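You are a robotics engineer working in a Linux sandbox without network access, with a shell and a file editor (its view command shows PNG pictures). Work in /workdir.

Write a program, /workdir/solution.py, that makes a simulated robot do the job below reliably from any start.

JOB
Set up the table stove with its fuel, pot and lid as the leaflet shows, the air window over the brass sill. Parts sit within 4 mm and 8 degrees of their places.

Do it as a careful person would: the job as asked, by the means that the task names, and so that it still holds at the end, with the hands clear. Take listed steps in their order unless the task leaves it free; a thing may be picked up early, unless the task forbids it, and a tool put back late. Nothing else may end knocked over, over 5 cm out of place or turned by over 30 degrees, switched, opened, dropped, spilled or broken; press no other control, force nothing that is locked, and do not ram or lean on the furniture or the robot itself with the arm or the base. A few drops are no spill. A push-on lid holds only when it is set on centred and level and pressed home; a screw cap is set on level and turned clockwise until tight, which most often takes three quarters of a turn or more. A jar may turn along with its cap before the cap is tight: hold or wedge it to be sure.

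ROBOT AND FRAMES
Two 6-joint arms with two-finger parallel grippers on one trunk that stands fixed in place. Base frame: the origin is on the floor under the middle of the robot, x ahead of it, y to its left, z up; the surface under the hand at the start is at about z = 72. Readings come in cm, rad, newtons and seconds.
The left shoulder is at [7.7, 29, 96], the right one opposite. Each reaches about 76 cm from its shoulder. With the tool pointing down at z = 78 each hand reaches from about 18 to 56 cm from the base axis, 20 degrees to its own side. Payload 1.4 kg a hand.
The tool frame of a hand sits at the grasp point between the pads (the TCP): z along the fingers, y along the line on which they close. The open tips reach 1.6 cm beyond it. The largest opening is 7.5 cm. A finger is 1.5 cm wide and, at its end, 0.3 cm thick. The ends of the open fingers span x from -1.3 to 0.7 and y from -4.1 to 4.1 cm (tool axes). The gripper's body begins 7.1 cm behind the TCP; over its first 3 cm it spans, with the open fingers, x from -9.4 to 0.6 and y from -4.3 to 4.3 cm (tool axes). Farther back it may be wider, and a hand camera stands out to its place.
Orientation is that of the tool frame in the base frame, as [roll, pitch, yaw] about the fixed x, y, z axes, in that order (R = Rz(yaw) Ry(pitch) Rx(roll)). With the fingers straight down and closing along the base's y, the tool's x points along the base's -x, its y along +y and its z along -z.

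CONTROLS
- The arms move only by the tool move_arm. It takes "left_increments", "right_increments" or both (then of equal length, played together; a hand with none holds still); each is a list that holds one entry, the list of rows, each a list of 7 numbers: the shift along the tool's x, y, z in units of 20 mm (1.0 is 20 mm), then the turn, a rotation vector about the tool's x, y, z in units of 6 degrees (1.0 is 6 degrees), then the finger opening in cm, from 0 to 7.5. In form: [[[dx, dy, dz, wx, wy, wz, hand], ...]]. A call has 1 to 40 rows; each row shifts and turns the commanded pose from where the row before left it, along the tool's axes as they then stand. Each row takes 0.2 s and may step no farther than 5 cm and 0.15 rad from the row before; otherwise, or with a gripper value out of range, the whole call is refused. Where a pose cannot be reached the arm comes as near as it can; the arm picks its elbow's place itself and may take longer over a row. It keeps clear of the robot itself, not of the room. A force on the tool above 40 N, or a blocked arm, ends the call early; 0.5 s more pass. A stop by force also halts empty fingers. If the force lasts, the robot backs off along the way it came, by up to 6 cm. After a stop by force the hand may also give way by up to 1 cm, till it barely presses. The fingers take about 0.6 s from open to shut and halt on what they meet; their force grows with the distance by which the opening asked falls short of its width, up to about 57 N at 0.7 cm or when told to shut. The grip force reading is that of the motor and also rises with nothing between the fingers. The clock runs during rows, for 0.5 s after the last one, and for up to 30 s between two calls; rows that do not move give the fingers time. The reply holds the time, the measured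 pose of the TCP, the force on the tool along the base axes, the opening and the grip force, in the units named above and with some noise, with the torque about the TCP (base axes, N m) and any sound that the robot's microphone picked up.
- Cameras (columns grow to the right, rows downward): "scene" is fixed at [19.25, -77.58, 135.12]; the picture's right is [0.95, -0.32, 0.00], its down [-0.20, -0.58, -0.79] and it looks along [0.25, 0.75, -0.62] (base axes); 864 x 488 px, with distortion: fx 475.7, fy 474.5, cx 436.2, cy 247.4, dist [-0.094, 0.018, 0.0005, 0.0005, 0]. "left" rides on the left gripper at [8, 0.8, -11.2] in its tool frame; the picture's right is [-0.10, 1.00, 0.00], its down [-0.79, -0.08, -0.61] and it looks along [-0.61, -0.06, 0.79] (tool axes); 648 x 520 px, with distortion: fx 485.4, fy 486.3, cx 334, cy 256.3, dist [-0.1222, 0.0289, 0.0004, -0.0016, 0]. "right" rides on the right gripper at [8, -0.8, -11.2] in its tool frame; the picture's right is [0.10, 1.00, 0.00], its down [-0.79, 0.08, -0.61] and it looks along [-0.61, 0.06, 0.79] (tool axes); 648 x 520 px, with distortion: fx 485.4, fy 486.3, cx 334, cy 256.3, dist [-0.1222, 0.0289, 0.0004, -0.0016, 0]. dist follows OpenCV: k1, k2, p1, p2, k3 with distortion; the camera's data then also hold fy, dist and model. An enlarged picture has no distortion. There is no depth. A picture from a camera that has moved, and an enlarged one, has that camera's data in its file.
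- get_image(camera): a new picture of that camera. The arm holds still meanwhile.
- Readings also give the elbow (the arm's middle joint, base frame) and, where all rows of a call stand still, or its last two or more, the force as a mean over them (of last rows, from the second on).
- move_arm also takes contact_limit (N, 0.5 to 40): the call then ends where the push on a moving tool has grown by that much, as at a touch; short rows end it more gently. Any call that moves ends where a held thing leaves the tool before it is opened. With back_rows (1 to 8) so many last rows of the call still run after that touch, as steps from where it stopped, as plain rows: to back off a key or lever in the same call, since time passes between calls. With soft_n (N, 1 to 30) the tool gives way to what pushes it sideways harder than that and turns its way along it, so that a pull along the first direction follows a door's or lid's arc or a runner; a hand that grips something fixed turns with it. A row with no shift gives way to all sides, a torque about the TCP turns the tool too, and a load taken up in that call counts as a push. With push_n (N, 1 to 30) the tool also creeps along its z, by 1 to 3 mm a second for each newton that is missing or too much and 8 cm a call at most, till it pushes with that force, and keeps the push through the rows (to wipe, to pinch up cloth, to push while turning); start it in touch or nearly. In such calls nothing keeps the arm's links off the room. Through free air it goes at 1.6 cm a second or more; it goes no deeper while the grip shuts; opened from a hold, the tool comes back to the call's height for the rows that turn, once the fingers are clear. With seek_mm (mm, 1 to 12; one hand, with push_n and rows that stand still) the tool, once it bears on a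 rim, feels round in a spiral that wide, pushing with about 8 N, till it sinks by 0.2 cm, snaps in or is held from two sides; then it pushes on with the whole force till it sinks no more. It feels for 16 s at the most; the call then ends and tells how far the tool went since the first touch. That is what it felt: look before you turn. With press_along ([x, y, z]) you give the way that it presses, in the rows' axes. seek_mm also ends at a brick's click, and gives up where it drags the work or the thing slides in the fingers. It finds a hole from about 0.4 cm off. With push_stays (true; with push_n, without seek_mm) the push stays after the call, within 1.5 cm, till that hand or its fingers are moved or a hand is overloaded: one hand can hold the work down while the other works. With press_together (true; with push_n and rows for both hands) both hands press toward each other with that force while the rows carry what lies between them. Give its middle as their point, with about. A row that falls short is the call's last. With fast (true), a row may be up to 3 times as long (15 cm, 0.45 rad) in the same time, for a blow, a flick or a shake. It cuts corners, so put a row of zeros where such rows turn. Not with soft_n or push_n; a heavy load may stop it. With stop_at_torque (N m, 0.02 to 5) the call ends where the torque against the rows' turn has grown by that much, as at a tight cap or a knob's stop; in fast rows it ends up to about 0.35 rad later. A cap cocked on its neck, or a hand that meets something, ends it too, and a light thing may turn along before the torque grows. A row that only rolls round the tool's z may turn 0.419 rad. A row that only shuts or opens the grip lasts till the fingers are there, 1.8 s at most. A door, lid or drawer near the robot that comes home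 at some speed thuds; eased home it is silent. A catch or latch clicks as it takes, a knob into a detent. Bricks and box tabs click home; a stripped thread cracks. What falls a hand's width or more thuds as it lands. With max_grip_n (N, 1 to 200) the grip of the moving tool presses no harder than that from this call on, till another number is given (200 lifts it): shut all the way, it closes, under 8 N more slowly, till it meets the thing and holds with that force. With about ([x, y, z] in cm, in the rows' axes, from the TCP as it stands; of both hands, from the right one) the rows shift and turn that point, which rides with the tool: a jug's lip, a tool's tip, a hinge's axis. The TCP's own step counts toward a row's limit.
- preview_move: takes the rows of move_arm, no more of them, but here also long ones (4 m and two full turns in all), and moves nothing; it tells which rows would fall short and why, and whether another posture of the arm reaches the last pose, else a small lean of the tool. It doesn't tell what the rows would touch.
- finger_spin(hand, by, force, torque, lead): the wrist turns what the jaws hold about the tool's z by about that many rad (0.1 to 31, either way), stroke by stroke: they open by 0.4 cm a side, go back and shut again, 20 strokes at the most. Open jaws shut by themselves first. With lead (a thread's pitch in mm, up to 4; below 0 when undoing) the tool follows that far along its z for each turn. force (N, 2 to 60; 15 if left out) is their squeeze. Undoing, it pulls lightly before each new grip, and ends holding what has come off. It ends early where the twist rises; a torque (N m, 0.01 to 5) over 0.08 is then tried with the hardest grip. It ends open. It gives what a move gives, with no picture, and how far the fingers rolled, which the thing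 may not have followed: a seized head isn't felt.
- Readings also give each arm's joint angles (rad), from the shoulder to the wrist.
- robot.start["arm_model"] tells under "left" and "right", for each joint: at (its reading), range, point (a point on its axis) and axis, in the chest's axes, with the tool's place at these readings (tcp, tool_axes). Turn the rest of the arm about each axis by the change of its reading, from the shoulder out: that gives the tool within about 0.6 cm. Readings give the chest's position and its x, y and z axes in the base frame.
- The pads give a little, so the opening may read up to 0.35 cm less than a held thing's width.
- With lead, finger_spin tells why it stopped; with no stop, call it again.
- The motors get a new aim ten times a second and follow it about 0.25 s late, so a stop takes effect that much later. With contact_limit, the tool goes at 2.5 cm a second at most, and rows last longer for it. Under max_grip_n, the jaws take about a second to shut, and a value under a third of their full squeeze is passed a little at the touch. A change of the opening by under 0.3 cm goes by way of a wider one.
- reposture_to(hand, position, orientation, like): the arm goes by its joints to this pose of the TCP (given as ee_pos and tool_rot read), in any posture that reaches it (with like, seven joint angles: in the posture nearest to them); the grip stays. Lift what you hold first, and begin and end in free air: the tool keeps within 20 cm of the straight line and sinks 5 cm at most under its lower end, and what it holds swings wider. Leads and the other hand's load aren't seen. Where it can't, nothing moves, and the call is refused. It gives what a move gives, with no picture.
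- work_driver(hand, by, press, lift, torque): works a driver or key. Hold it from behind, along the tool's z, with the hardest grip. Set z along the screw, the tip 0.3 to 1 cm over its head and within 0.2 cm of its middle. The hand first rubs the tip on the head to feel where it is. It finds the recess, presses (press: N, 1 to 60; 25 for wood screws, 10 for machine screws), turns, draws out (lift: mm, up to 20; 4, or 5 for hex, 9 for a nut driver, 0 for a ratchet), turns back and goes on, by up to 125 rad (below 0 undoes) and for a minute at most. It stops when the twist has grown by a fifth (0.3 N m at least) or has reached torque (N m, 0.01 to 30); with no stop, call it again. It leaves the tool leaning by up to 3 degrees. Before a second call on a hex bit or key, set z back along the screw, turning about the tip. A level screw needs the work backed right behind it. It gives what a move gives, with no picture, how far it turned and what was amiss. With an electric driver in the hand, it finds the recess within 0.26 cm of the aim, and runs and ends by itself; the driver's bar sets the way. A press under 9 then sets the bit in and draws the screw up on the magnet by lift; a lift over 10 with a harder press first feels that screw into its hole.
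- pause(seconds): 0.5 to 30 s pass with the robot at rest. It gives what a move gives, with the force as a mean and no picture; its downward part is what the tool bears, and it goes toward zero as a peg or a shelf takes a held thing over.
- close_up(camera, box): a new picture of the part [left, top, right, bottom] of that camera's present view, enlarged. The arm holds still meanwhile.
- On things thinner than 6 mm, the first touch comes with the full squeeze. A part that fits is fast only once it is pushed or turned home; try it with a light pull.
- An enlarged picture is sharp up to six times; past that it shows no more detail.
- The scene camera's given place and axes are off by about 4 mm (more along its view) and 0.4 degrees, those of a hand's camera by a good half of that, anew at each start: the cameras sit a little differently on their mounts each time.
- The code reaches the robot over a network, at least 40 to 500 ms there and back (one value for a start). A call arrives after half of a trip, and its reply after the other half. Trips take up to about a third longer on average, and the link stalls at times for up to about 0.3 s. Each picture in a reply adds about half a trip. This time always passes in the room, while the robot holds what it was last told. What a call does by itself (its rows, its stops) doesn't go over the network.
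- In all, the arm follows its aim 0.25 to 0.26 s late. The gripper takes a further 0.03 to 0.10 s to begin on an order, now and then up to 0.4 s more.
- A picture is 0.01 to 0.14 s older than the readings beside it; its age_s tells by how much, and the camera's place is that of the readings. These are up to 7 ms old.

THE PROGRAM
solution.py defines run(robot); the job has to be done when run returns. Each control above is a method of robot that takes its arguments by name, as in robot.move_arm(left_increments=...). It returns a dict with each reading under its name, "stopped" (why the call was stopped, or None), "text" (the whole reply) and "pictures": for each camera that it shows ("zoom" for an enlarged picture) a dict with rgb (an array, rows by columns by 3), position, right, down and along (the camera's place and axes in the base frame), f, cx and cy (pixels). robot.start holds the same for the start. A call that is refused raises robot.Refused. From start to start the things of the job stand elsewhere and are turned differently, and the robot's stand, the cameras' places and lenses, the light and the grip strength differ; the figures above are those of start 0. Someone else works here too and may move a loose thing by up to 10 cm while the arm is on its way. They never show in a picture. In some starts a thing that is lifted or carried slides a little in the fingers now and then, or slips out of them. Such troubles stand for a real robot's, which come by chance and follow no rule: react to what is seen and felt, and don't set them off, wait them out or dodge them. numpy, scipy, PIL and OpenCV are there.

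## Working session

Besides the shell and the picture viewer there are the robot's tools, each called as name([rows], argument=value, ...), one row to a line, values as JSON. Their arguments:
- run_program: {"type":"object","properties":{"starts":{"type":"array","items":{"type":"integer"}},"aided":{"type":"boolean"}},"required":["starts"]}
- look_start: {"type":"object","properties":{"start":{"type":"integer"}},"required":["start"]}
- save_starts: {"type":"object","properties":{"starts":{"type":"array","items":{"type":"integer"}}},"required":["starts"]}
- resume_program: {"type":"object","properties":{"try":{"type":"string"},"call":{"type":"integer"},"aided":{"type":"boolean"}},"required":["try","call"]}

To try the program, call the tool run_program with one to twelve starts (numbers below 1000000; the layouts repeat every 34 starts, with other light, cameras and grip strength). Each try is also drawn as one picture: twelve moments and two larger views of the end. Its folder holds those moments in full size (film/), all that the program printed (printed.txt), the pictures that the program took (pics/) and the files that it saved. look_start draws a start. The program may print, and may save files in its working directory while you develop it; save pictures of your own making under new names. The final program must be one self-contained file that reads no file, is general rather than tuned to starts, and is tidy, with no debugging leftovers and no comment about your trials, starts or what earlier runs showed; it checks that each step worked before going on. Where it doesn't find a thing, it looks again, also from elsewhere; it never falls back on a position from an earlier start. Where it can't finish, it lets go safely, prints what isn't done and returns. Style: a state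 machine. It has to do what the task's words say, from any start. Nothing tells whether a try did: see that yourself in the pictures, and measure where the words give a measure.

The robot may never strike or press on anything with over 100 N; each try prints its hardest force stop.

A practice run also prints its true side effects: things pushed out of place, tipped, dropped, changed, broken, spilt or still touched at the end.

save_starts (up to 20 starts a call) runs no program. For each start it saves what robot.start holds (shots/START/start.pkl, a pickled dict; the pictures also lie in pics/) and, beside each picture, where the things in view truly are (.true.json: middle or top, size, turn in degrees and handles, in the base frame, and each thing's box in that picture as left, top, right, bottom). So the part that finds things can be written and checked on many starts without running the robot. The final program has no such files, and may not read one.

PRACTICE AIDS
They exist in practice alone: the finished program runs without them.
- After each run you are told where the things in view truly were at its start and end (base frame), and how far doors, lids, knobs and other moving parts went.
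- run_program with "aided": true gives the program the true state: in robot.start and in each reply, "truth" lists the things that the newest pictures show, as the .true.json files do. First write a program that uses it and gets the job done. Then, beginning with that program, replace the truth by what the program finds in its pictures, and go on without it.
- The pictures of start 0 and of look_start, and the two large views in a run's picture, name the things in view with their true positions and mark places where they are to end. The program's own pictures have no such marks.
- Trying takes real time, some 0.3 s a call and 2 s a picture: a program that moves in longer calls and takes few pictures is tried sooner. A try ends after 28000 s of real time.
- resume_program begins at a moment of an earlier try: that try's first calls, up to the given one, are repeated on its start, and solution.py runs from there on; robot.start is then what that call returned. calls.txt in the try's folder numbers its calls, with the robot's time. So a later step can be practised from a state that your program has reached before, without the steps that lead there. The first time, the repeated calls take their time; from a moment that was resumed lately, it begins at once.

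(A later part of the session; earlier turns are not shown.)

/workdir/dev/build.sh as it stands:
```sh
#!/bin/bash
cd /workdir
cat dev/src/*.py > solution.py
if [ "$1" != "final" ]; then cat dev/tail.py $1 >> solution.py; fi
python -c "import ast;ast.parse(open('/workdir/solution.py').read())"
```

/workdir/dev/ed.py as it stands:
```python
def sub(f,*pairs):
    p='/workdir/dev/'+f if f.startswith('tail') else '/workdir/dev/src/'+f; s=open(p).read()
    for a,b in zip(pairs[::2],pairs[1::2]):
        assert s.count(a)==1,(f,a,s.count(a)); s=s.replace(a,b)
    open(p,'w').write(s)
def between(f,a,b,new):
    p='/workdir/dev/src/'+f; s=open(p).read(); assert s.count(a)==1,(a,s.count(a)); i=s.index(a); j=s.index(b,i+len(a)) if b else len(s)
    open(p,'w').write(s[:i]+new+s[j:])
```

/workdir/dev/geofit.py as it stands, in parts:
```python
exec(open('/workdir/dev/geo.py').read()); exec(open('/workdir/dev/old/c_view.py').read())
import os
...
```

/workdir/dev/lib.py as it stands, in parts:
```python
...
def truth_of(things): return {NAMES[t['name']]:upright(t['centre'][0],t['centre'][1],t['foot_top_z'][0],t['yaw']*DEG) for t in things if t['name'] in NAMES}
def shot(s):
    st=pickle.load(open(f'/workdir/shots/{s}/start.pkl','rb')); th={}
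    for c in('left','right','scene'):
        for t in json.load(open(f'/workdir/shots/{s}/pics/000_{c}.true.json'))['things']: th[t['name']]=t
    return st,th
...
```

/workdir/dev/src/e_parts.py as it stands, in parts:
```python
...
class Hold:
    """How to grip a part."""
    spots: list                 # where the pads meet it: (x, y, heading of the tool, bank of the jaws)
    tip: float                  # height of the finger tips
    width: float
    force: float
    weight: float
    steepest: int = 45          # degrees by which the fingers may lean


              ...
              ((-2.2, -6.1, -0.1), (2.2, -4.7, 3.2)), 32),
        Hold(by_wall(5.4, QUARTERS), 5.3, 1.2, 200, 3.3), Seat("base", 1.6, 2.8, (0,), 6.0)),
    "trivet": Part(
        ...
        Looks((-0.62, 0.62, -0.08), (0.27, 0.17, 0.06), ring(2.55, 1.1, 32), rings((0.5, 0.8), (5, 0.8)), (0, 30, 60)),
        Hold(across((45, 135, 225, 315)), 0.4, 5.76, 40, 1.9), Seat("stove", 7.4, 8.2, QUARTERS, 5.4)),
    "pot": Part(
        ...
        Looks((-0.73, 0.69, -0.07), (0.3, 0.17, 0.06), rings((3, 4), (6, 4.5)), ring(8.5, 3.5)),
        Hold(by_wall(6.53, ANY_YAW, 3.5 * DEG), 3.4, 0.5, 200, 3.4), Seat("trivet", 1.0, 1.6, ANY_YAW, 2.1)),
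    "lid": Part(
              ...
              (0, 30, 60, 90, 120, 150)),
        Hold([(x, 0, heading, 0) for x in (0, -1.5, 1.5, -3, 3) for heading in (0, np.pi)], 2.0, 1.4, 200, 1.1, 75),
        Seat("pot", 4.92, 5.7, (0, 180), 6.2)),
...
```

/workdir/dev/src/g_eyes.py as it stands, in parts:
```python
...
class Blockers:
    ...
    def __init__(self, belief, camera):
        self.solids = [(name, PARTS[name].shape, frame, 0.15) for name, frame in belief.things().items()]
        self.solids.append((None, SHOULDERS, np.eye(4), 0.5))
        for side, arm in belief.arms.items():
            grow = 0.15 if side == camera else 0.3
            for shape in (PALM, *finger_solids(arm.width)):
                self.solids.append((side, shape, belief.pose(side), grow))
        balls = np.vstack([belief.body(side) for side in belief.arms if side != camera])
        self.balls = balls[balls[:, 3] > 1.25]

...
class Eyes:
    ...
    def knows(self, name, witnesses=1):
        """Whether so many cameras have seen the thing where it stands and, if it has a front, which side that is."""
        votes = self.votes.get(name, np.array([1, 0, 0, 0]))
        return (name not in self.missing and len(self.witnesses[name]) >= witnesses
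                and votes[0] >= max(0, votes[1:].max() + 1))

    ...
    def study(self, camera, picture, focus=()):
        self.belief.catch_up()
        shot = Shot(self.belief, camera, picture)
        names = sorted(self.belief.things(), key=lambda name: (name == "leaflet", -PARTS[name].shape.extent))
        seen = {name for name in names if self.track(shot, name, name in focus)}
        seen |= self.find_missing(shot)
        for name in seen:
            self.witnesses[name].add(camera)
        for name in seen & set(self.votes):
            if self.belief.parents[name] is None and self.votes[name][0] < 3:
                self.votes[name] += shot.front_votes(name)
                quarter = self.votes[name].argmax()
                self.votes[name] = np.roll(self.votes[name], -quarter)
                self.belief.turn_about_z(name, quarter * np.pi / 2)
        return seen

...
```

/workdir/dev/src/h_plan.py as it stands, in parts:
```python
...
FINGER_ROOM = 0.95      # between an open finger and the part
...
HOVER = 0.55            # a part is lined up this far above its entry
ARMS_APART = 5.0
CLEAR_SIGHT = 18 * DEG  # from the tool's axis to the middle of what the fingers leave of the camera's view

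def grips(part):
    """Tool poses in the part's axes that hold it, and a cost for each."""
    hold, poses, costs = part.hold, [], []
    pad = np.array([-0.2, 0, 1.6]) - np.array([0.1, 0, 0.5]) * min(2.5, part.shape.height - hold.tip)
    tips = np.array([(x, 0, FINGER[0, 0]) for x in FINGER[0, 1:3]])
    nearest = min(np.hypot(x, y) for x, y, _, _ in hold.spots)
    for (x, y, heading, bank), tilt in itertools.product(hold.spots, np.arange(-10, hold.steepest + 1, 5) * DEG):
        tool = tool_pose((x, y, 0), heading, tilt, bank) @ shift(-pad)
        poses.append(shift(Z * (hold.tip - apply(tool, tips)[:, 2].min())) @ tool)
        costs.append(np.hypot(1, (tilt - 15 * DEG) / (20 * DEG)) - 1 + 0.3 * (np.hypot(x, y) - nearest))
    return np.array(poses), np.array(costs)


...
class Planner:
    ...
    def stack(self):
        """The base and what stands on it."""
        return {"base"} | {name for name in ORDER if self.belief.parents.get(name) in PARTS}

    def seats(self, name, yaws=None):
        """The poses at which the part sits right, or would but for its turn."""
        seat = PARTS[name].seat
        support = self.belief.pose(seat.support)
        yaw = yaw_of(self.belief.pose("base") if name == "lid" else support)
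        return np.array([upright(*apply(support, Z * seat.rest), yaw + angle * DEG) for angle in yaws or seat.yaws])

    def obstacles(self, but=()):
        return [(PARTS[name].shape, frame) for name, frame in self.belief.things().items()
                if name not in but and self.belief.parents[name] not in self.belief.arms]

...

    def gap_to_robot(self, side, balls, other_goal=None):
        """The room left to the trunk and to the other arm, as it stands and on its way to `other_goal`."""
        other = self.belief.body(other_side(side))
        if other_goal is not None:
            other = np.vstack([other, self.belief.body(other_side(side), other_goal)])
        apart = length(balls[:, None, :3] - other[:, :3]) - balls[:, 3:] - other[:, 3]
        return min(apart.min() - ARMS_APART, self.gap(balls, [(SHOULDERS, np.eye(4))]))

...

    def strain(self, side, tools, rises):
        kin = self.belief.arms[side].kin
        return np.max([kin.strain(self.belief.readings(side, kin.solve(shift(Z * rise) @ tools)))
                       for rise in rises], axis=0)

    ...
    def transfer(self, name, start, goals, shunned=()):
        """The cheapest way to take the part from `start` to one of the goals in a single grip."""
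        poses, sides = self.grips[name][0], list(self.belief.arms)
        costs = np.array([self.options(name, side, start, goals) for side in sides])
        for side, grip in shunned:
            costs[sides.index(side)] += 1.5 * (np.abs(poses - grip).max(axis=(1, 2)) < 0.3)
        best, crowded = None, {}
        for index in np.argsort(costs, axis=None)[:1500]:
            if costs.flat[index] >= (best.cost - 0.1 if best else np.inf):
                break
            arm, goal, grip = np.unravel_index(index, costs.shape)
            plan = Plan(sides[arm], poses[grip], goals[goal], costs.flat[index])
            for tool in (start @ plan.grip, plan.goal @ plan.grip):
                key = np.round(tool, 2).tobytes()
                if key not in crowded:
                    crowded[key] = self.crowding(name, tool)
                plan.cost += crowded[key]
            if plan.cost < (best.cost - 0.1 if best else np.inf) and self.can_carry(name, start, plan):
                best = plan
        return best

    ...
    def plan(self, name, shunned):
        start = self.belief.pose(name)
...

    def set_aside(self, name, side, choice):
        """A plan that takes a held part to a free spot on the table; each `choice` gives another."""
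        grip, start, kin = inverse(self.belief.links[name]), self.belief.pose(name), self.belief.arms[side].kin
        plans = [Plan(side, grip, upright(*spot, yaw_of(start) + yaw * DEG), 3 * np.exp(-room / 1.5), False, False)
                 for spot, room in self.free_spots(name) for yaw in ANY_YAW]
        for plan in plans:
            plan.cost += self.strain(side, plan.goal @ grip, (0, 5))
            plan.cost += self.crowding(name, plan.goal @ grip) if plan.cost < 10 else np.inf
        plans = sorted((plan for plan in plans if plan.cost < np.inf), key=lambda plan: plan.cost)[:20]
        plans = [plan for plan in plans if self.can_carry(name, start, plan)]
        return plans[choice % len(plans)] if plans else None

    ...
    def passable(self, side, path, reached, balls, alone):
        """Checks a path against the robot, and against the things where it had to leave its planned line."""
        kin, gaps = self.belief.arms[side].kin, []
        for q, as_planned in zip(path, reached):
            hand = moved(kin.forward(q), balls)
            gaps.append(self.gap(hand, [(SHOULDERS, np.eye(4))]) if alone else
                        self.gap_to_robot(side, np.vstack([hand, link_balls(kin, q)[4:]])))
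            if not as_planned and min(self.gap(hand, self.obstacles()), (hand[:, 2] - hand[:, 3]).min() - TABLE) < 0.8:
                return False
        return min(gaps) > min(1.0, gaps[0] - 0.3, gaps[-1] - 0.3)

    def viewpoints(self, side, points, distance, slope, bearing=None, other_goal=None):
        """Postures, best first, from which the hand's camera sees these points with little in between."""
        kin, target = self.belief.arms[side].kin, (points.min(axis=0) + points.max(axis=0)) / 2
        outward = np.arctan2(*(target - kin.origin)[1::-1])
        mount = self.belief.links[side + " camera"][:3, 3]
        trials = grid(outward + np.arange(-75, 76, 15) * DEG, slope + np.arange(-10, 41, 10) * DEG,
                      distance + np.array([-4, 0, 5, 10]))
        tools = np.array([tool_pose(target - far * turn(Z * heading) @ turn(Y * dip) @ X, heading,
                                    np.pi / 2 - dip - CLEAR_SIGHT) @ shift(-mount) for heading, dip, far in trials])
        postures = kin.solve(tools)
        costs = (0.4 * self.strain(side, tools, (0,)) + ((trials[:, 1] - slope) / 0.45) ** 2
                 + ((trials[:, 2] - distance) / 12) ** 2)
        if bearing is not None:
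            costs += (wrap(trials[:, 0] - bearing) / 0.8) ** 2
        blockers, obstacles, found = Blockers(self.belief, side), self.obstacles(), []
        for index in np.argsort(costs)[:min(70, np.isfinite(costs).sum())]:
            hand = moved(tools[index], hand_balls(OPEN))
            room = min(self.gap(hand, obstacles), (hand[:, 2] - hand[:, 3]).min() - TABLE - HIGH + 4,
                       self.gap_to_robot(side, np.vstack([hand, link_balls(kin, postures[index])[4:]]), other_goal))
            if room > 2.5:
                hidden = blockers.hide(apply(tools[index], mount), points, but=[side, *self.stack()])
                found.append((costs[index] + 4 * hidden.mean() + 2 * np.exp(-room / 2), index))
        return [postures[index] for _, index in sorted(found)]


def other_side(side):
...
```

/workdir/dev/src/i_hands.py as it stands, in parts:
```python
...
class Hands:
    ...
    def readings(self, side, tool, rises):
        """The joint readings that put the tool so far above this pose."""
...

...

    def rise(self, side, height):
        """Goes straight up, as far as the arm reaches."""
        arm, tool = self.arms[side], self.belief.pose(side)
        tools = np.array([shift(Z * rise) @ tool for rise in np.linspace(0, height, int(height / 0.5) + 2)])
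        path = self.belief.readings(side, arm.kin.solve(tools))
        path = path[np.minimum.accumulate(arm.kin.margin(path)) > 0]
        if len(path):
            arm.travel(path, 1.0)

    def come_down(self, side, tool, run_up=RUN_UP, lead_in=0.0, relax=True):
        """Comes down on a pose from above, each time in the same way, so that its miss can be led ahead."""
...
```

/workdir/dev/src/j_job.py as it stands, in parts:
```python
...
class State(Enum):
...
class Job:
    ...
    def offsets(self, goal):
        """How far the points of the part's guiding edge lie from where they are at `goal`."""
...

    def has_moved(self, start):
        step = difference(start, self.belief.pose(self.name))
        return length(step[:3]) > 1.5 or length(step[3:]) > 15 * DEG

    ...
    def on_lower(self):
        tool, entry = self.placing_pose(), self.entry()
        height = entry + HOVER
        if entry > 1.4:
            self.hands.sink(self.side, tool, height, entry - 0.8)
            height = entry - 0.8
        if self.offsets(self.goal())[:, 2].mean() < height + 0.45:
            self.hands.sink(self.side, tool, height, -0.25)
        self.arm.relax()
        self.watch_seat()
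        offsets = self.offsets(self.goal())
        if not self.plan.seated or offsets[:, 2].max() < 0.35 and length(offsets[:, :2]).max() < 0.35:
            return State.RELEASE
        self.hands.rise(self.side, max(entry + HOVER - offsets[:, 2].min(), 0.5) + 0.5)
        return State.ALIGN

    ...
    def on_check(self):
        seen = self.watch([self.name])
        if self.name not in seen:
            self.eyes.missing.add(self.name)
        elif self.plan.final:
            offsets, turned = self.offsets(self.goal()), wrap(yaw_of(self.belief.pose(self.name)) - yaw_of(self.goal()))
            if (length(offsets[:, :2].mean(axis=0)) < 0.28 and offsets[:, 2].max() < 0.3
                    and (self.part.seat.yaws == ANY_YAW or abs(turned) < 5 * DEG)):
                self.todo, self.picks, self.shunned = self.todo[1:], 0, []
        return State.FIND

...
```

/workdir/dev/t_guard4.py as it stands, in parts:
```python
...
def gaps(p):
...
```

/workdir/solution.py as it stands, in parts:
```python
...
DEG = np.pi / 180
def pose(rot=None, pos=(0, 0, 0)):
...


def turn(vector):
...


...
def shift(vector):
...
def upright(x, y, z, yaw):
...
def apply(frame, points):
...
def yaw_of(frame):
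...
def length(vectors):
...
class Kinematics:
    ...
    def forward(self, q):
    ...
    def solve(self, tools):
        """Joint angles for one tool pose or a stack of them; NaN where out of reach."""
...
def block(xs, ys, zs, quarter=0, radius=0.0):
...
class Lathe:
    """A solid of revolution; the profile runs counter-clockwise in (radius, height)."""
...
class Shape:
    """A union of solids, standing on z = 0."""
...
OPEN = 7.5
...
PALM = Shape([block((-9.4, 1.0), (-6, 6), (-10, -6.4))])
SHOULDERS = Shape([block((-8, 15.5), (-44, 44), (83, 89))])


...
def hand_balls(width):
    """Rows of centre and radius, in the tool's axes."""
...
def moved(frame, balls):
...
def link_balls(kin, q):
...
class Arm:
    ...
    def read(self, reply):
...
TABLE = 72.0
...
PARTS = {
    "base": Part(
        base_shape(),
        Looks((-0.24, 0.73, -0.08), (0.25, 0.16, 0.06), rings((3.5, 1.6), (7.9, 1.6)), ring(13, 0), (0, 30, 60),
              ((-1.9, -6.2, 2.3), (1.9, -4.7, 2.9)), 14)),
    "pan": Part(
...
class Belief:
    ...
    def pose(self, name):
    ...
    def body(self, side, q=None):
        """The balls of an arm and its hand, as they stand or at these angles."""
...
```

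```bash
cd /workdir; export OMP_NUM_THREADS=1 OPENBLAS_NUM_THREADS=1; cat > /tmp/e2.py <<'E'
exec(open('/workdir/dev/ed.py').read())
sub('c_view.py','''SHOULDERS = Shape([block((-8, 15.5), (-44, 44), (83, 89))])
''','''TRUNK = [(Shape([block((-8, 15.5), (-43, 43), (79.6, 85.2))]), np.eye(4)),
         *((Shape([Lathe([(0, 0), (3.8, 0), (3.8, 17), (0, 17)])]), shift((7.7, y, 85))) for y in (-29, 29))]
GUARDED = np.array([(x, side * y, z, radius) for side in (-1, 1) for x, y, z, radius in (
    (-0.2, 3, 0.8, 2.0), (-1.7, 3.5, -3.9, 4.0), (-8.2, 4.9, -5.5, 2.4), (-7.8, 4.7, -9, 2.6), (-4.5, 0, -13, 3.6),
    (8.5, 0.5, -11.9, 2.5))])  # balls round the hand, which the robot keeps off its trunk
''')
sub('g_eyes.py','''        self.solids.append((None, SHOULDERS, np.eye(4), 0.5))
''','''        self.solids += [(None, shape, frame, 1.5) for shape, frame in TRUNK]
''',
'''        """Whether so many cameras have seen the thing where it stands and, if it has a front, which side that is."""''',
'''        """Whether the thing has been seen where it stands from so many places, and its front if it has one."""''',
'''            self.witnesses[name].add(camera)
''','''            self.witnesses[name].add(tuple(np.round(shot.view.told[:3, 3] / 15)))
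''')
between('h_plan.py','    def gap_to_robot','    def strain','''    def gap_to_trunk(self, side, q):
        """The room left before the robot refuses to come nearer to its own body."""
        kin, q = self.belief.arms[side].kin, self.belief.readings(side, q)
        return self.gap(np.vstack([moved(kin.forward(q), GUARDED), link_balls(kin, q)[4:]]), TRUNK)

    def gap_to_other_arm(self, side, q, hand, other_goal=None):
        """The room left to the other arm, as it stands and as it will at `other_goal`."""
        own = np.vstack([hand, link_balls(self.belief.arms[side].kin, q)[4:]])
        other = self.belief.body(other_side(side))
        if other_goal is not None:
            other = np.vstack([other, self.belief.body(other_side(side), other_goal)])
        return (length(own[:, None, :3] - other[:, :3]) - own[:, 3:] - other[:, 3]).min() - ARMS_APART

    def crowding(self, name, side, tool):
        """A cost for how near the open hand comes to other things on its way down to this pose."""
        tools = np.array([shift(Z * rise) @ tool for rise in (0, 3, 7)])
        hand = hand_balls(min(OPEN, PARTS[name].hold.width + 2 * FINGER_ROOM))
        hand = np.vstack([moved(frame, hand) for frame in tools])
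        fingers, bulk = hand[hand[:, 3] < 1.25], hand[hand[:, 3] >= 1.25]
        on_stack = length(tool[:2, 3] - self.belief.pose("base")[:2, 3]) < 8
        postures = [q for q in self.belief.arms[side].kin.solve(tools) if np.isfinite(q).all()]
        gap = min(self.gap(fingers, TRUNK + self.obstacles({name} | (self.stack() if on_stack else set()))),
                  self.gap(bulk, self.obstacles({name})) - 0.5, (bulk[:, 2] - bulk[:, 3]).min() - TABLE - 0.5,
                  *(self.gap_to_trunk(side, q) - TRUNK_ROOM for q in postures))
        return 6 * np.exp(-gap / 0.6) if gap > 0.25 else np.inf

''')
sub('h_plan.py','''ARMS_APART = 5.0
''','''ARMS_APART, TRUNK_ROOM = 5.0, 0.8
''',
'''                key = np.round(tool, 2).tobytes()
''','''                key = arm, np.round(tool, 2).tobytes()
''','self.crowding(name, tool)','self.crowding(name, plan.side, tool)','self.crowding(name, plan.goal @ grip)','self.crowding(name, side, plan.goal @ grip)',
'''            gaps.append(self.gap(hand, [(SHOULDERS, np.eye(4))]) if alone else
                        self.gap_to_robot(side, np.vstack([hand, link_balls(kin, q)[4:]])))
''','''            gaps.append(min(self.gap(hand, TRUNK), self.gap_to_trunk(side, q) - TRUNK_ROOM,
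                            np.inf if alone else self.gap_to_other_arm(side, q, hand)))
''',
'''        return min(gaps) > min(1.0, gaps[0] - 0.3, gaps[-1] - 0.3)''','''        return gaps[-1] > 0 and min(gaps) > min(1.0, gaps[0] - 0.3, gaps[-1] - 0.3)''',
'''                       self.gap_to_robot(side, np.vstack([hand, link_balls(kin, postures[index])[4:]]), other_goal))''',
'''                       self.gap_to_trunk(side, postures[index]),
                       self.gap_to_other_arm(side, postures[index], hand, other_goal))''',
'''        support = self.belief.pose(seat.support)
        yaw = yaw_of(self.belief.pose("base") if name == "lid" else support)
        return np.array([upright(*apply(support, Z * seat.rest), yaw + angle * DEG) for angle in yaws or seat.yaws])
''','''        support, base = self.belief.pose(seat.support), self.belief.pose("base")
        middle, yaw = apply(support, Z * seat.rest), yaw_of(support)
        if name == "lid":  # it has room to make up for the play in the parts below
            middle[:2] += np.clip(base[:2, 3] - middle[:2], -0.08, 0.08)
            yaw = yaw_of(base)
        return np.array([upright(*middle, yaw + angle * DEG) for angle in seat.yaws])
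''','def seats(self, name, yaws=None):','def seats(self, name):','''"""The poses at which the part sits right, or would but for its turn."""''','''"""The poses at which the part sits right."""''')
sub('i_hands.py','''    def rise(self, side, height):
        """Goes straight up, as far as the arm reaches."""
        arm, tool = self.arms[side], self.belief.pose(side)
        tools = np.array([shift(Z * rise) @ tool for rise in np.linspace(0, height, int(height / 0.5) + 2)])
        path = self.belief.readings(side, arm.kin.solve(tools))
''','''    def rise(self, side, height):
        """Goes straight up, as far as the arm reaches; it gives way only to the trunk."""
        arm, tool, path = self.arms[side], self.belief.pose(side), []
        for rise in np.linspace(0, height, int(height / 0.5) + 2):
            q = arm.kin.solve(shift(Z * rise) @ tool)
            if self.planner.gap_to_trunk(side, q) < TRUNK_ROOM - 0.3:
                tool = shift(0.5 * X) @ tool
            path.append(arm.kin.solve(shift(Z * rise) @ tool))
        path = self.belief.readings(side, np.array(path))
''')
sub('j_job.py','''        if not self.plan.seated or offsets[:, 2].max() < 0.35 and length(offsets[:, :2]).max() < 0.35:
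            return State.RELEASE
''','''        seated = offsets[:, 2].max() < 0.35 and length(offsets[:, :2]).max() < 0.35
        centred = self.off_axis() < 0.2 + 0.03 * self.insertions or not self.plan.final or self.insertions > 3
        if seated and centred or not self.plan.seated:
            return State.RELEASE
''','''    def has_moved(self''','''    def off_axis(self):
        return length(self.belief.pose(self.name)[:2, 3] - self.belief.pose("base")[:2, 3])

    def has_moved(self''',
'''            if (length(offsets[:, :2].mean(axis=0)) < 0.28 and offsets[:, 2].max() < 0.3
''','''            if (length(offsets[:, :2].mean(axis=0)) < 0.3 and offsets[:, 2].max() < 0.3 and self.off_axis() < 0.36
''')
E
python3 /tmp/e2.py && dev/build.sh; grep -n "SHOULDERS\|gap_to_robot" solution.py; cat dev/t_plan.py dev/t_dbg.py; cat dev/lib.py | head -60
```

```text
572:SHOULDERS = Shape([block((-8, 15.5), (-44, 44), (83, 89))])
1035:        self.solids.append((None, SHOULDERS, np.eye(4), 0.5))
1315:    def gap_to_robot(self, side, balls, other_goal=None):
1321:        return min(apart.min() - ARMS_APART, self.gap(balls, [(SHOULDERS, np.eye(4))]))
1329:        fixed = [(SHOULDERS, np.eye(4))]
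1482:            gaps.append(self.gap(hand, [(SHOULDERS, np.eye(4))]) if alone else
1483:                        self.gap_to_robot(side, np.vstack([hand, link_balls(kin, q)[4:]])))
1506:                       self.gap_to_robot(side, np.vstack([hand, link_balls(kin, postures[index])[4:]]), other_goal))
2001:            near=[min((SHOULDERS.distance(b[:,:3])-b[:,3]).min() for b in [np.vstack([moved(a.kin.forward(q),hand_balls(5)),link_balls(a.kin,q)[7:]])]) for q in Q[:k]]
exec(open('/workdir/dev/lib.py').read())
class Fake:
    def __init__(s,st): s.start=st
def desc(B,p,start):
    k=B.arms[p.side].kin; t=start@p.grip; g=p.goal@p.grip
    tilt=np.arctan2(t[2,0]*-1,-t[2,2])/DEG
    return '%s t%.0f c%.1f'%(p.side[0],tilt,p.cost)
for s in map(int,sys.argv[1:]):
    st,th=shot(s); tr=truth_of(th.values()); R=Fake(st); arms={k:Arm(R,k) for k in('left','right')}
    B=Belief(arms,st['pictures']); t0=time.time()
    for k,sg in(('left',1),('right',-1)): arms[k].q=arms[k].kin.solve(tool_pose([30,42*sg,102],-.4*sg,.1))
    if 'leaflet' in tr: tr['leaflet']=tr['leaflet']@upright(0,-9.65,0,np.pi/2)
    else: tr['leaflet']=upright(tr['base'][0,3]+13,tr['base'][1,3],72,0)
    for n,T in tr.items(): B.attach(n,None,T,ANYWHERE)
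    P=Planner(B); P.note_table(); out=[]
    for n in ORDER:
        T=B.pose(n); p=P.plan(n,()); o=n[:2]+' '+(desc(B,p,T) if p else 'NONE')
        if p and not p.final:
            p2=P.transfer(n,p.goal,P.seats(n)); o+=' >> '+desc(B,p2,p.goal)
        out.append(o)
        sup=PARTS[n].seat.support; B.attach(n,sup,inverse(B.pose(sup))@P.seats(n)[0],SET_DOWN)
    print(s,'%.0fs'%(time.time()-t0),tr['base'][:2,3].round(),' | '.join(out),flush=True)
exec(open('/workdir/dev/t_plan.py').read().split("for s in map")[0])
def setup(s):
    st,th=shot(s); tr=truth_of(th.values()); R=Fake(st); arms={k:Arm(R,k) for k in('left','right')}
    B=Belief(arms,st['pictures'])
    for k,sg in(('left',1),('right',-1)): arms[k].q=arms[k].kin.solve(tool_pose([30,42*sg,102],-.4*sg,.1))
    if 'leaflet' in tr: tr['leaflet']=tr['leaflet']@upright(0,-9.65,0,np.pi/2)
    else: tr['leaflet']=upright(tr['base'][0,3]+13,tr['base'][1,3],72,0)
    for n,T in tr.items(): B.attach(n,None,T,ANYWHERE)
    return B,Planner(B)
import sys,pickle,json,glob,time,os
def _load(*names):
    for f in sorted(glob.glob('/workdir/dev/src/*.py')):
        if not names or os.path.basename(f)[0] in names: exec(compile(open(f).read(),f,'exec'),globals())
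_load(*os.environ.get('ONLY',''))
np.set_printoptions(precision=2, suppress=True, linewidth=170)
NAMES={'slate stove base':'base','round ash pan':'pan','brass fire cup':'cup','blue fuel tablet':'tablet','clay stove':'stove','iron cross trivet':'trivet','black stew pot':'pot','wooden pot lid':'lid','leaflet':'leaflet'}
def truth_of(things): return {NAMES[t['name']]:upright(t['centre'][0],t['centre'][1],t['foot_top_z'][0],t['yaw']*DEG) for t in things if t['name'] in NAMES}
def shot(s):
    st=pickle.load(open(f'/workdir/shots/{s}/start.pkl','rb')); th={}
    for c in('left','right','scene'):
        for t in json.load(open(f'/workdir/shots/{s}/pics/000_{c}.true.json'))['things']: th[t['name']]=t
    return st,th
def rgb_of(v): return np.clip(np.exp(v.tone)-25,0,255).astype(np.uint8)
def overlay(v,items,scale=1,gamma=.7):
    im=cv2.resize((255*(rgb_of(v)[...,::-1]/255.)**gamma).astype(np.uint8),None,fx=scale,fy=scale,interpolation=cv2.INTER_CUBIC)
    for spots,col in items:
        for u in (v.project(spots)+.5)*scale-.5:
            if abs(u).max()<1e4: cv2.circle(im,(int(u[0]*16),int(u[1]*16)),14,col,-1,cv2.LINE_AA,4)
    return im
def tile(ims,n,path='/workdir/dev/m.png'):
    h=max(i.shape[0] for i in ims); w=max(i.shape[1] for i in ims)
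    ims=[np.pad(i,((0,h-i.shape[0]),(0,w-i.shape[1]),(0,0))) for i in ims]
    while len(ims)%n: ims.append(ims[0]*0)
    cv2.imwrite(path,np.vstack([np.hstack(ims[i:i+n]) for i in range(0,len(ims),n)]))Traceback (most recent call last):
  File "/tmp/e2.py", line 2, in <module>
    sub('c_view.py','''SHOULDERS = Shape([block((-8, 15.5), (-44, 44), (83, 89))])
    ~~~^^^^^^^^^^^^^^^^^^^^^^^^^^^^^^^^^^^^^^^^^^^^^^^^^^^^^^^^^^^^^^^^^^^^^^^^^^^
    ''','''TRUNK = [(Shape([block((-8, 15.5), (-43, 43), (79.6, 85.2))]), np.eye(4)),
    ^^^^^^^^^^^^^^^^^^^^^^^^^^^^^^^^^^^^^^^^^^^^^^^^^^^^^^^^^^^^^^^^^^^^^^^^^^^^^^^^^
    ...<3 lines>...
        (8.5, 0.5, -11.9, 2.5))])  # balls round the hand, which the robot keeps off its trunk
        ^^^^^^^^^^^^^^^^^^^^^^^^^^^^^^^^^^^^^^^^^^^^^^^^^^^^^^^^^^^^^^^^^^^^^^^^^^^^^^^^^^^^^^
    ''')
    ^^^^
  File "<string>", line 4, in sub
AssertionError: ('c_view.py', 'SHOULDERS = Shape([block((-8, 15.5), (-44, 44), (83, 89))])\n', 0)
```

```bash
cd /workdir; export OMP_NUM_THREADS=1 OPENBLAS_NUM_THREADS=1; grep -ln "^SHOULDERS" dev/src/*; sed -i "2s/c_view.py/d_arm.py/" /tmp/e2.py; python3 /tmp/e2.py && dev/build.sh; grep -n "SHOULDERS\|gap_to_robot" solution.py; (timeout 550 python3 dev/t_plan.py 0 1 2 3 4 5 6 7 8 9 > /tmp/p1.txt 2>&1 &  timeout 550 python3 dev/t_plan.py 10 11 12 13 14 15 16 17 18 19 > /tmp/p2.txt 2>&1; wait); cat /tmp/p1.txt /tmp/p2.txt
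```

```text
dev/src/d_arm.py
0 2s [54. -3.] pa r t30 c0.5 | cu l t35 c1.0 | ta l t35 c0.8 | st l t20 c1.4 >> l t35 c1.1 | tr l t35 c0.9 | po r t25 c0.4 | li l t50 c3.7
1 1s [54. -5.] pa r t30 c0.6 | cu l t35 c1.0 | ta l t35 c0.8 | st l t35 c0.9 | tr r t30 c0.7 | po r t25 c0.4 | li r t50 c4.5
2 35s [ 46. -10.] pa r t15 c0.3 | cu l t-10 c9.3 >> r t40 c2.3 | ta r t35 c0.7 | st l t20 c0.9 >> r t20 c0.5 | tr r t-10 c2.2 | po r t20 c0.2 | li r t15 c3.8
3 29s [42. -6.] pa l t-10 c3.8 >> l t20 c0.8 | cu l t20 c0.4 | ta l t-10 c3.9 | st l t20 c0.4 | tr r t-10 c2.8 | po r t20 c0.2 | li r t-10 c3.4 >> l t35 c1.0
4 0s [52. -6.] pa r t25 c0.3 | cu r t35 c0.7 | ta l t35 c0.7 | st l t35 c1.1 | tr r t25 c0.6 | po r t25 c0.3 | li r t40 c2.4
5 0s [48.  2.] pa r t25 c0.4 | cu l t20 c0.5 | ta l t20 c0.4 | st l t20 c0.3 | tr l t20 c0.4 | po r t25 c0.3 | li r t35 c1.6
6 7s [44.  2.] pa r t25 c1.1 | cu l t20 c1.1 | ta l t20 c0.3 | st l t20 c0.3 | tr l t20 c1.2 | po r t20 c0.3 | li r t-10 c5.4 >> l t35 c1.1
7 1s [56. -6.] pa r t30 c0.5 | cu l t40 c1.0 | ta r t35 c0.7 | st l t45 c1.7 | tr r t30 c1.1 | po r t30 c0.4 | li r t40 c5.0 >> l t70 c3.4
8 2s [55. -3.] pa l t35 c1.0 | cu r t45 c1.4 | ta l t35 c0.7 | st l t20 c1.6 >> r t35 c0.8 | tr r t30 c0.8 | po r t25 c0.4 | li r t40 c4.0 >> l t60 c2.6
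9 2s [50. -9.] pa r t20 c0.2 | cu r t10 c2.5 | ta r t35 c0.6 | st l t20 c1.1 >> r t25 c0.6 | tr r t20 c0.7 | po r t25 c0.3 | li r t25 c1.0
10 1s [ 55. -10.] pa r t25 c0.3 | cu r t30 c0.5 | ta r t45 c1.4 | st r t40 c1.1 | tr r t25 c0.6 | po r t25 c0.3 | li r t50 c4.4
11 3s [ 44. -10.] pa r t20 c0.1 | cu r t30 c0.5 | ta l t30 c0.8 | st l t25 c0.6 | tr r t15 c2.3 | po r t20 c0.2 | li r t-10 c3.6
12 9s [42. -6.] pa l t-10 c2.2 >> r t20 c0.3 | cu l t20 c1.0 | ta r t25 c1.1 | st l t20 c0.5 | tr r t-10 c3.5 | po r t20 c0.2 | li r t25 c1.0
13 2s [ 52. -26.] pa r t15 c0.2 | cu r t20 c0.2 | ta r t30 c0.6 | st l t20 c1.0 >> r t20 c0.5 | tr r t20 c0.5 | po r t20 c0.2 | li r t-5 c4.9
14 0s [46. -9.] pa r t25 c0.3 | cu l t30 c0.7 | ta l t30 c0.9 | st l t30 c0.6 | tr r t10 c0.8 | po r t20 c0.2 | li r t20 c1.8
15 2s [44.  1.] pa l t15 c1.3 | cu l t20 c0.3 | ta l t20 c0.3 | st l t20 c0.3 | tr l t-10 c2.3 | po r t25 c0.3 | li r t-10 c5.6 >> l t35 c1.2
16 2s [54. -4.] pa r t30 c0.4 | cu l t35 c0.9 | ta l t35 c0.8 | st l t20 c1.7 >> l t35 c1.1 | tr r t30 c0.7 | po r t25 c0.4 | li r t50 c4.3
17 1s [49.  0.] pa r t25 c0.3 | cu l t20 c0.9 | ta l t25 c0.4 | st l t25 c0.9 | tr l t20 c1.3 | po r t25 c0.3 | li l t45 c1.4
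18 8s [44.  2.] pa l t15 c0.3 | cu l t-10 c4.4 | ta l t20 c0.4 | st l t20 c0.9 >> l t20 c0.4 | tr l t20 c1.2 | po r t25 c0.3 | li r t20 c8.1 >> r t35 c0.9
19 1s [ 53. -12.] pa r t20 c0.2 | cu r t30 c0.4 | ta r t45 c1.4 | st l t45 c1.9 | tr r t20 c0.4 | po r t25 c0.3 | li r t45 c3.9
```

```bash
cd /workdir; export OMP_NUM_THREADS=1 OPENBLAS_NUM_THREADS=1; cat > /tmp/e3.py <<'E'
exec(open('/workdir/dev/ed.py').read())
sub('e_parts.py','    steepest: int = 45          # degrees by which the fingers may lean','    tilts: tuple = (-30, 45)    # degrees by which the fingers may lean',
'1.2, 200, 3.3)','1.2, 200, 3.3, (-10, 45))','5.76, 40, 1.9)','5.76, 40, 1.9, (-15, 45))','0.5, 200, 3.4)','0.5, 200, 3.4, (-10, 45))','1.4, 200, 1.1, 75)','1.4, 200, 1.1, (-30, 75))')
sub('h_plan.py','np.arange(-10, hold.steepest + 1, 5) * DEG','np.arange(hold.tilts[0], hold.tilts[1] + 1, 5) * DEG')
E
python3 /tmp/e3.py && dev/build.sh; (timeout 550 python3 dev/t_plan.py 2 6 9 11 13 > /tmp/p1.txt 2>&1 &  timeout 550 python3 dev/t_plan.py 3 12 15 18 > /tmp/p2.txt 2>&1; wait); cat /tmp/p1.txt /tmp/p2.txt; python3 - <<'E'
exec(open('/workdir/dev/lib.py').read())
for s in range(20):
    st,th=shot(s); tr=truth_of(th.values()); print(s,' '.join('%s %.0f,%.0f'%(n[:2],*T[:2,3]) for n,T in tr.items() if T[0,3]<30))
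E
```

```text
2 24s [ 46. -10.] pa r t15 c0.3 | cu r t-15 c4.1 >> r t15 c0.2 | ta r t35 c0.7 | st l t20 c0.9 >> r t20 c0.5 | tr r t-15 c2.0 | po r t20 c0.2 | li r t15 c3.8
6 7s [44.  2.] pa r t25 c1.1 | cu l t20 c1.1 | ta l t20 c0.3 | st l t20 c0.3 | tr l t20 c1.2 | po r t20 c0.3 | li r t-15 c4.5 >> l t35 c1.1
9 2s [50. -9.] pa r t20 c0.2 | cu r t10 c2.5 | ta r t35 c0.6 | st l t20 c1.1 >> r t25 c0.6 | tr r t20 c0.7 | po r t25 c0.3 | li r t25 c1.0
11 2s [ 44. -10.] pa r t20 c0.1 | cu r t30 c0.5 | ta l t30 c0.8 | st l t25 c0.6 | tr r t15 c2.3 | po r t20 c0.2 | li r t-15 c3.4
13 2s [ 52. -26.] pa r t15 c0.2 | cu r t20 c0.2 | ta r t30 c0.6 | st l t20 c1.0 >> r t20 c0.5 | tr r t20 c0.5 | po r t20 c0.2 | li r t-5 c4.9
3 29s [42. -6.] pa l t-10 c3.8 >> l t20 c0.8 | cu l t20 c0.4 | ta l t-10 c3.9 | st l t20 c0.4 | tr r t-15 c2.7 | po r t20 c0.2 | li r t-10 c3.4 >> l t35 c1.0
12 7s [42. -6.] pa l t-10 c2.2 >> r t20 c0.3 | cu l t20 c1.0 | ta r t25 c1.1 | st l t20 c0.5 | tr r t-15 c2.6 | po r t20 c0.2 | li r t25 c1.0
15 2s [44.  1.] pa l t15 c1.3 | cu l t20 c0.3 | ta l t20 c0.3 | st l t20 c0.3 | tr l t-10 c2.3 | po r t25 c0.3 | li r t-20 c4.5 >> l t35 c1.2
18 3s [44.  2.] pa l t15 c0.3 | cu l t-20 c2.3 | ta l t20 c0.4 | st l t20 c0.9 >> l t20 c0.4 | tr l t20 c1.2 | po r t25 c0.3 | li r t20 c8.1 >> r t35 c0.9
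0 
1 
2 pa 28,-10 cu 22,16 tr 25,-25 li 29,-43
3 pa 23,8 ta 23,23 tr 25,-11 li 26,-32
4 
5 pa 28,20 ta 27,43 tr 30,-0
6 pa 25,20 cu 26,31 tr 25,0 li 25,-20
7 
8 cu 29,30
9 cu 24,2 ta 29,24
10 
11 pa 28,8 cu 29,22 tr 24,-11 li 26,-31
12 pa 23,12 cu 26,29 ta 25,22 tr 23,-9 li 29,-32
13 cu 29,13
14 tr 29,-3
15 pa 25,27 tr 24,4 li 26,-26
16 
17 pa 29,9 tr 29,-7
18 cu 22,36 tr 25,-5 li 29,-25
19 
```

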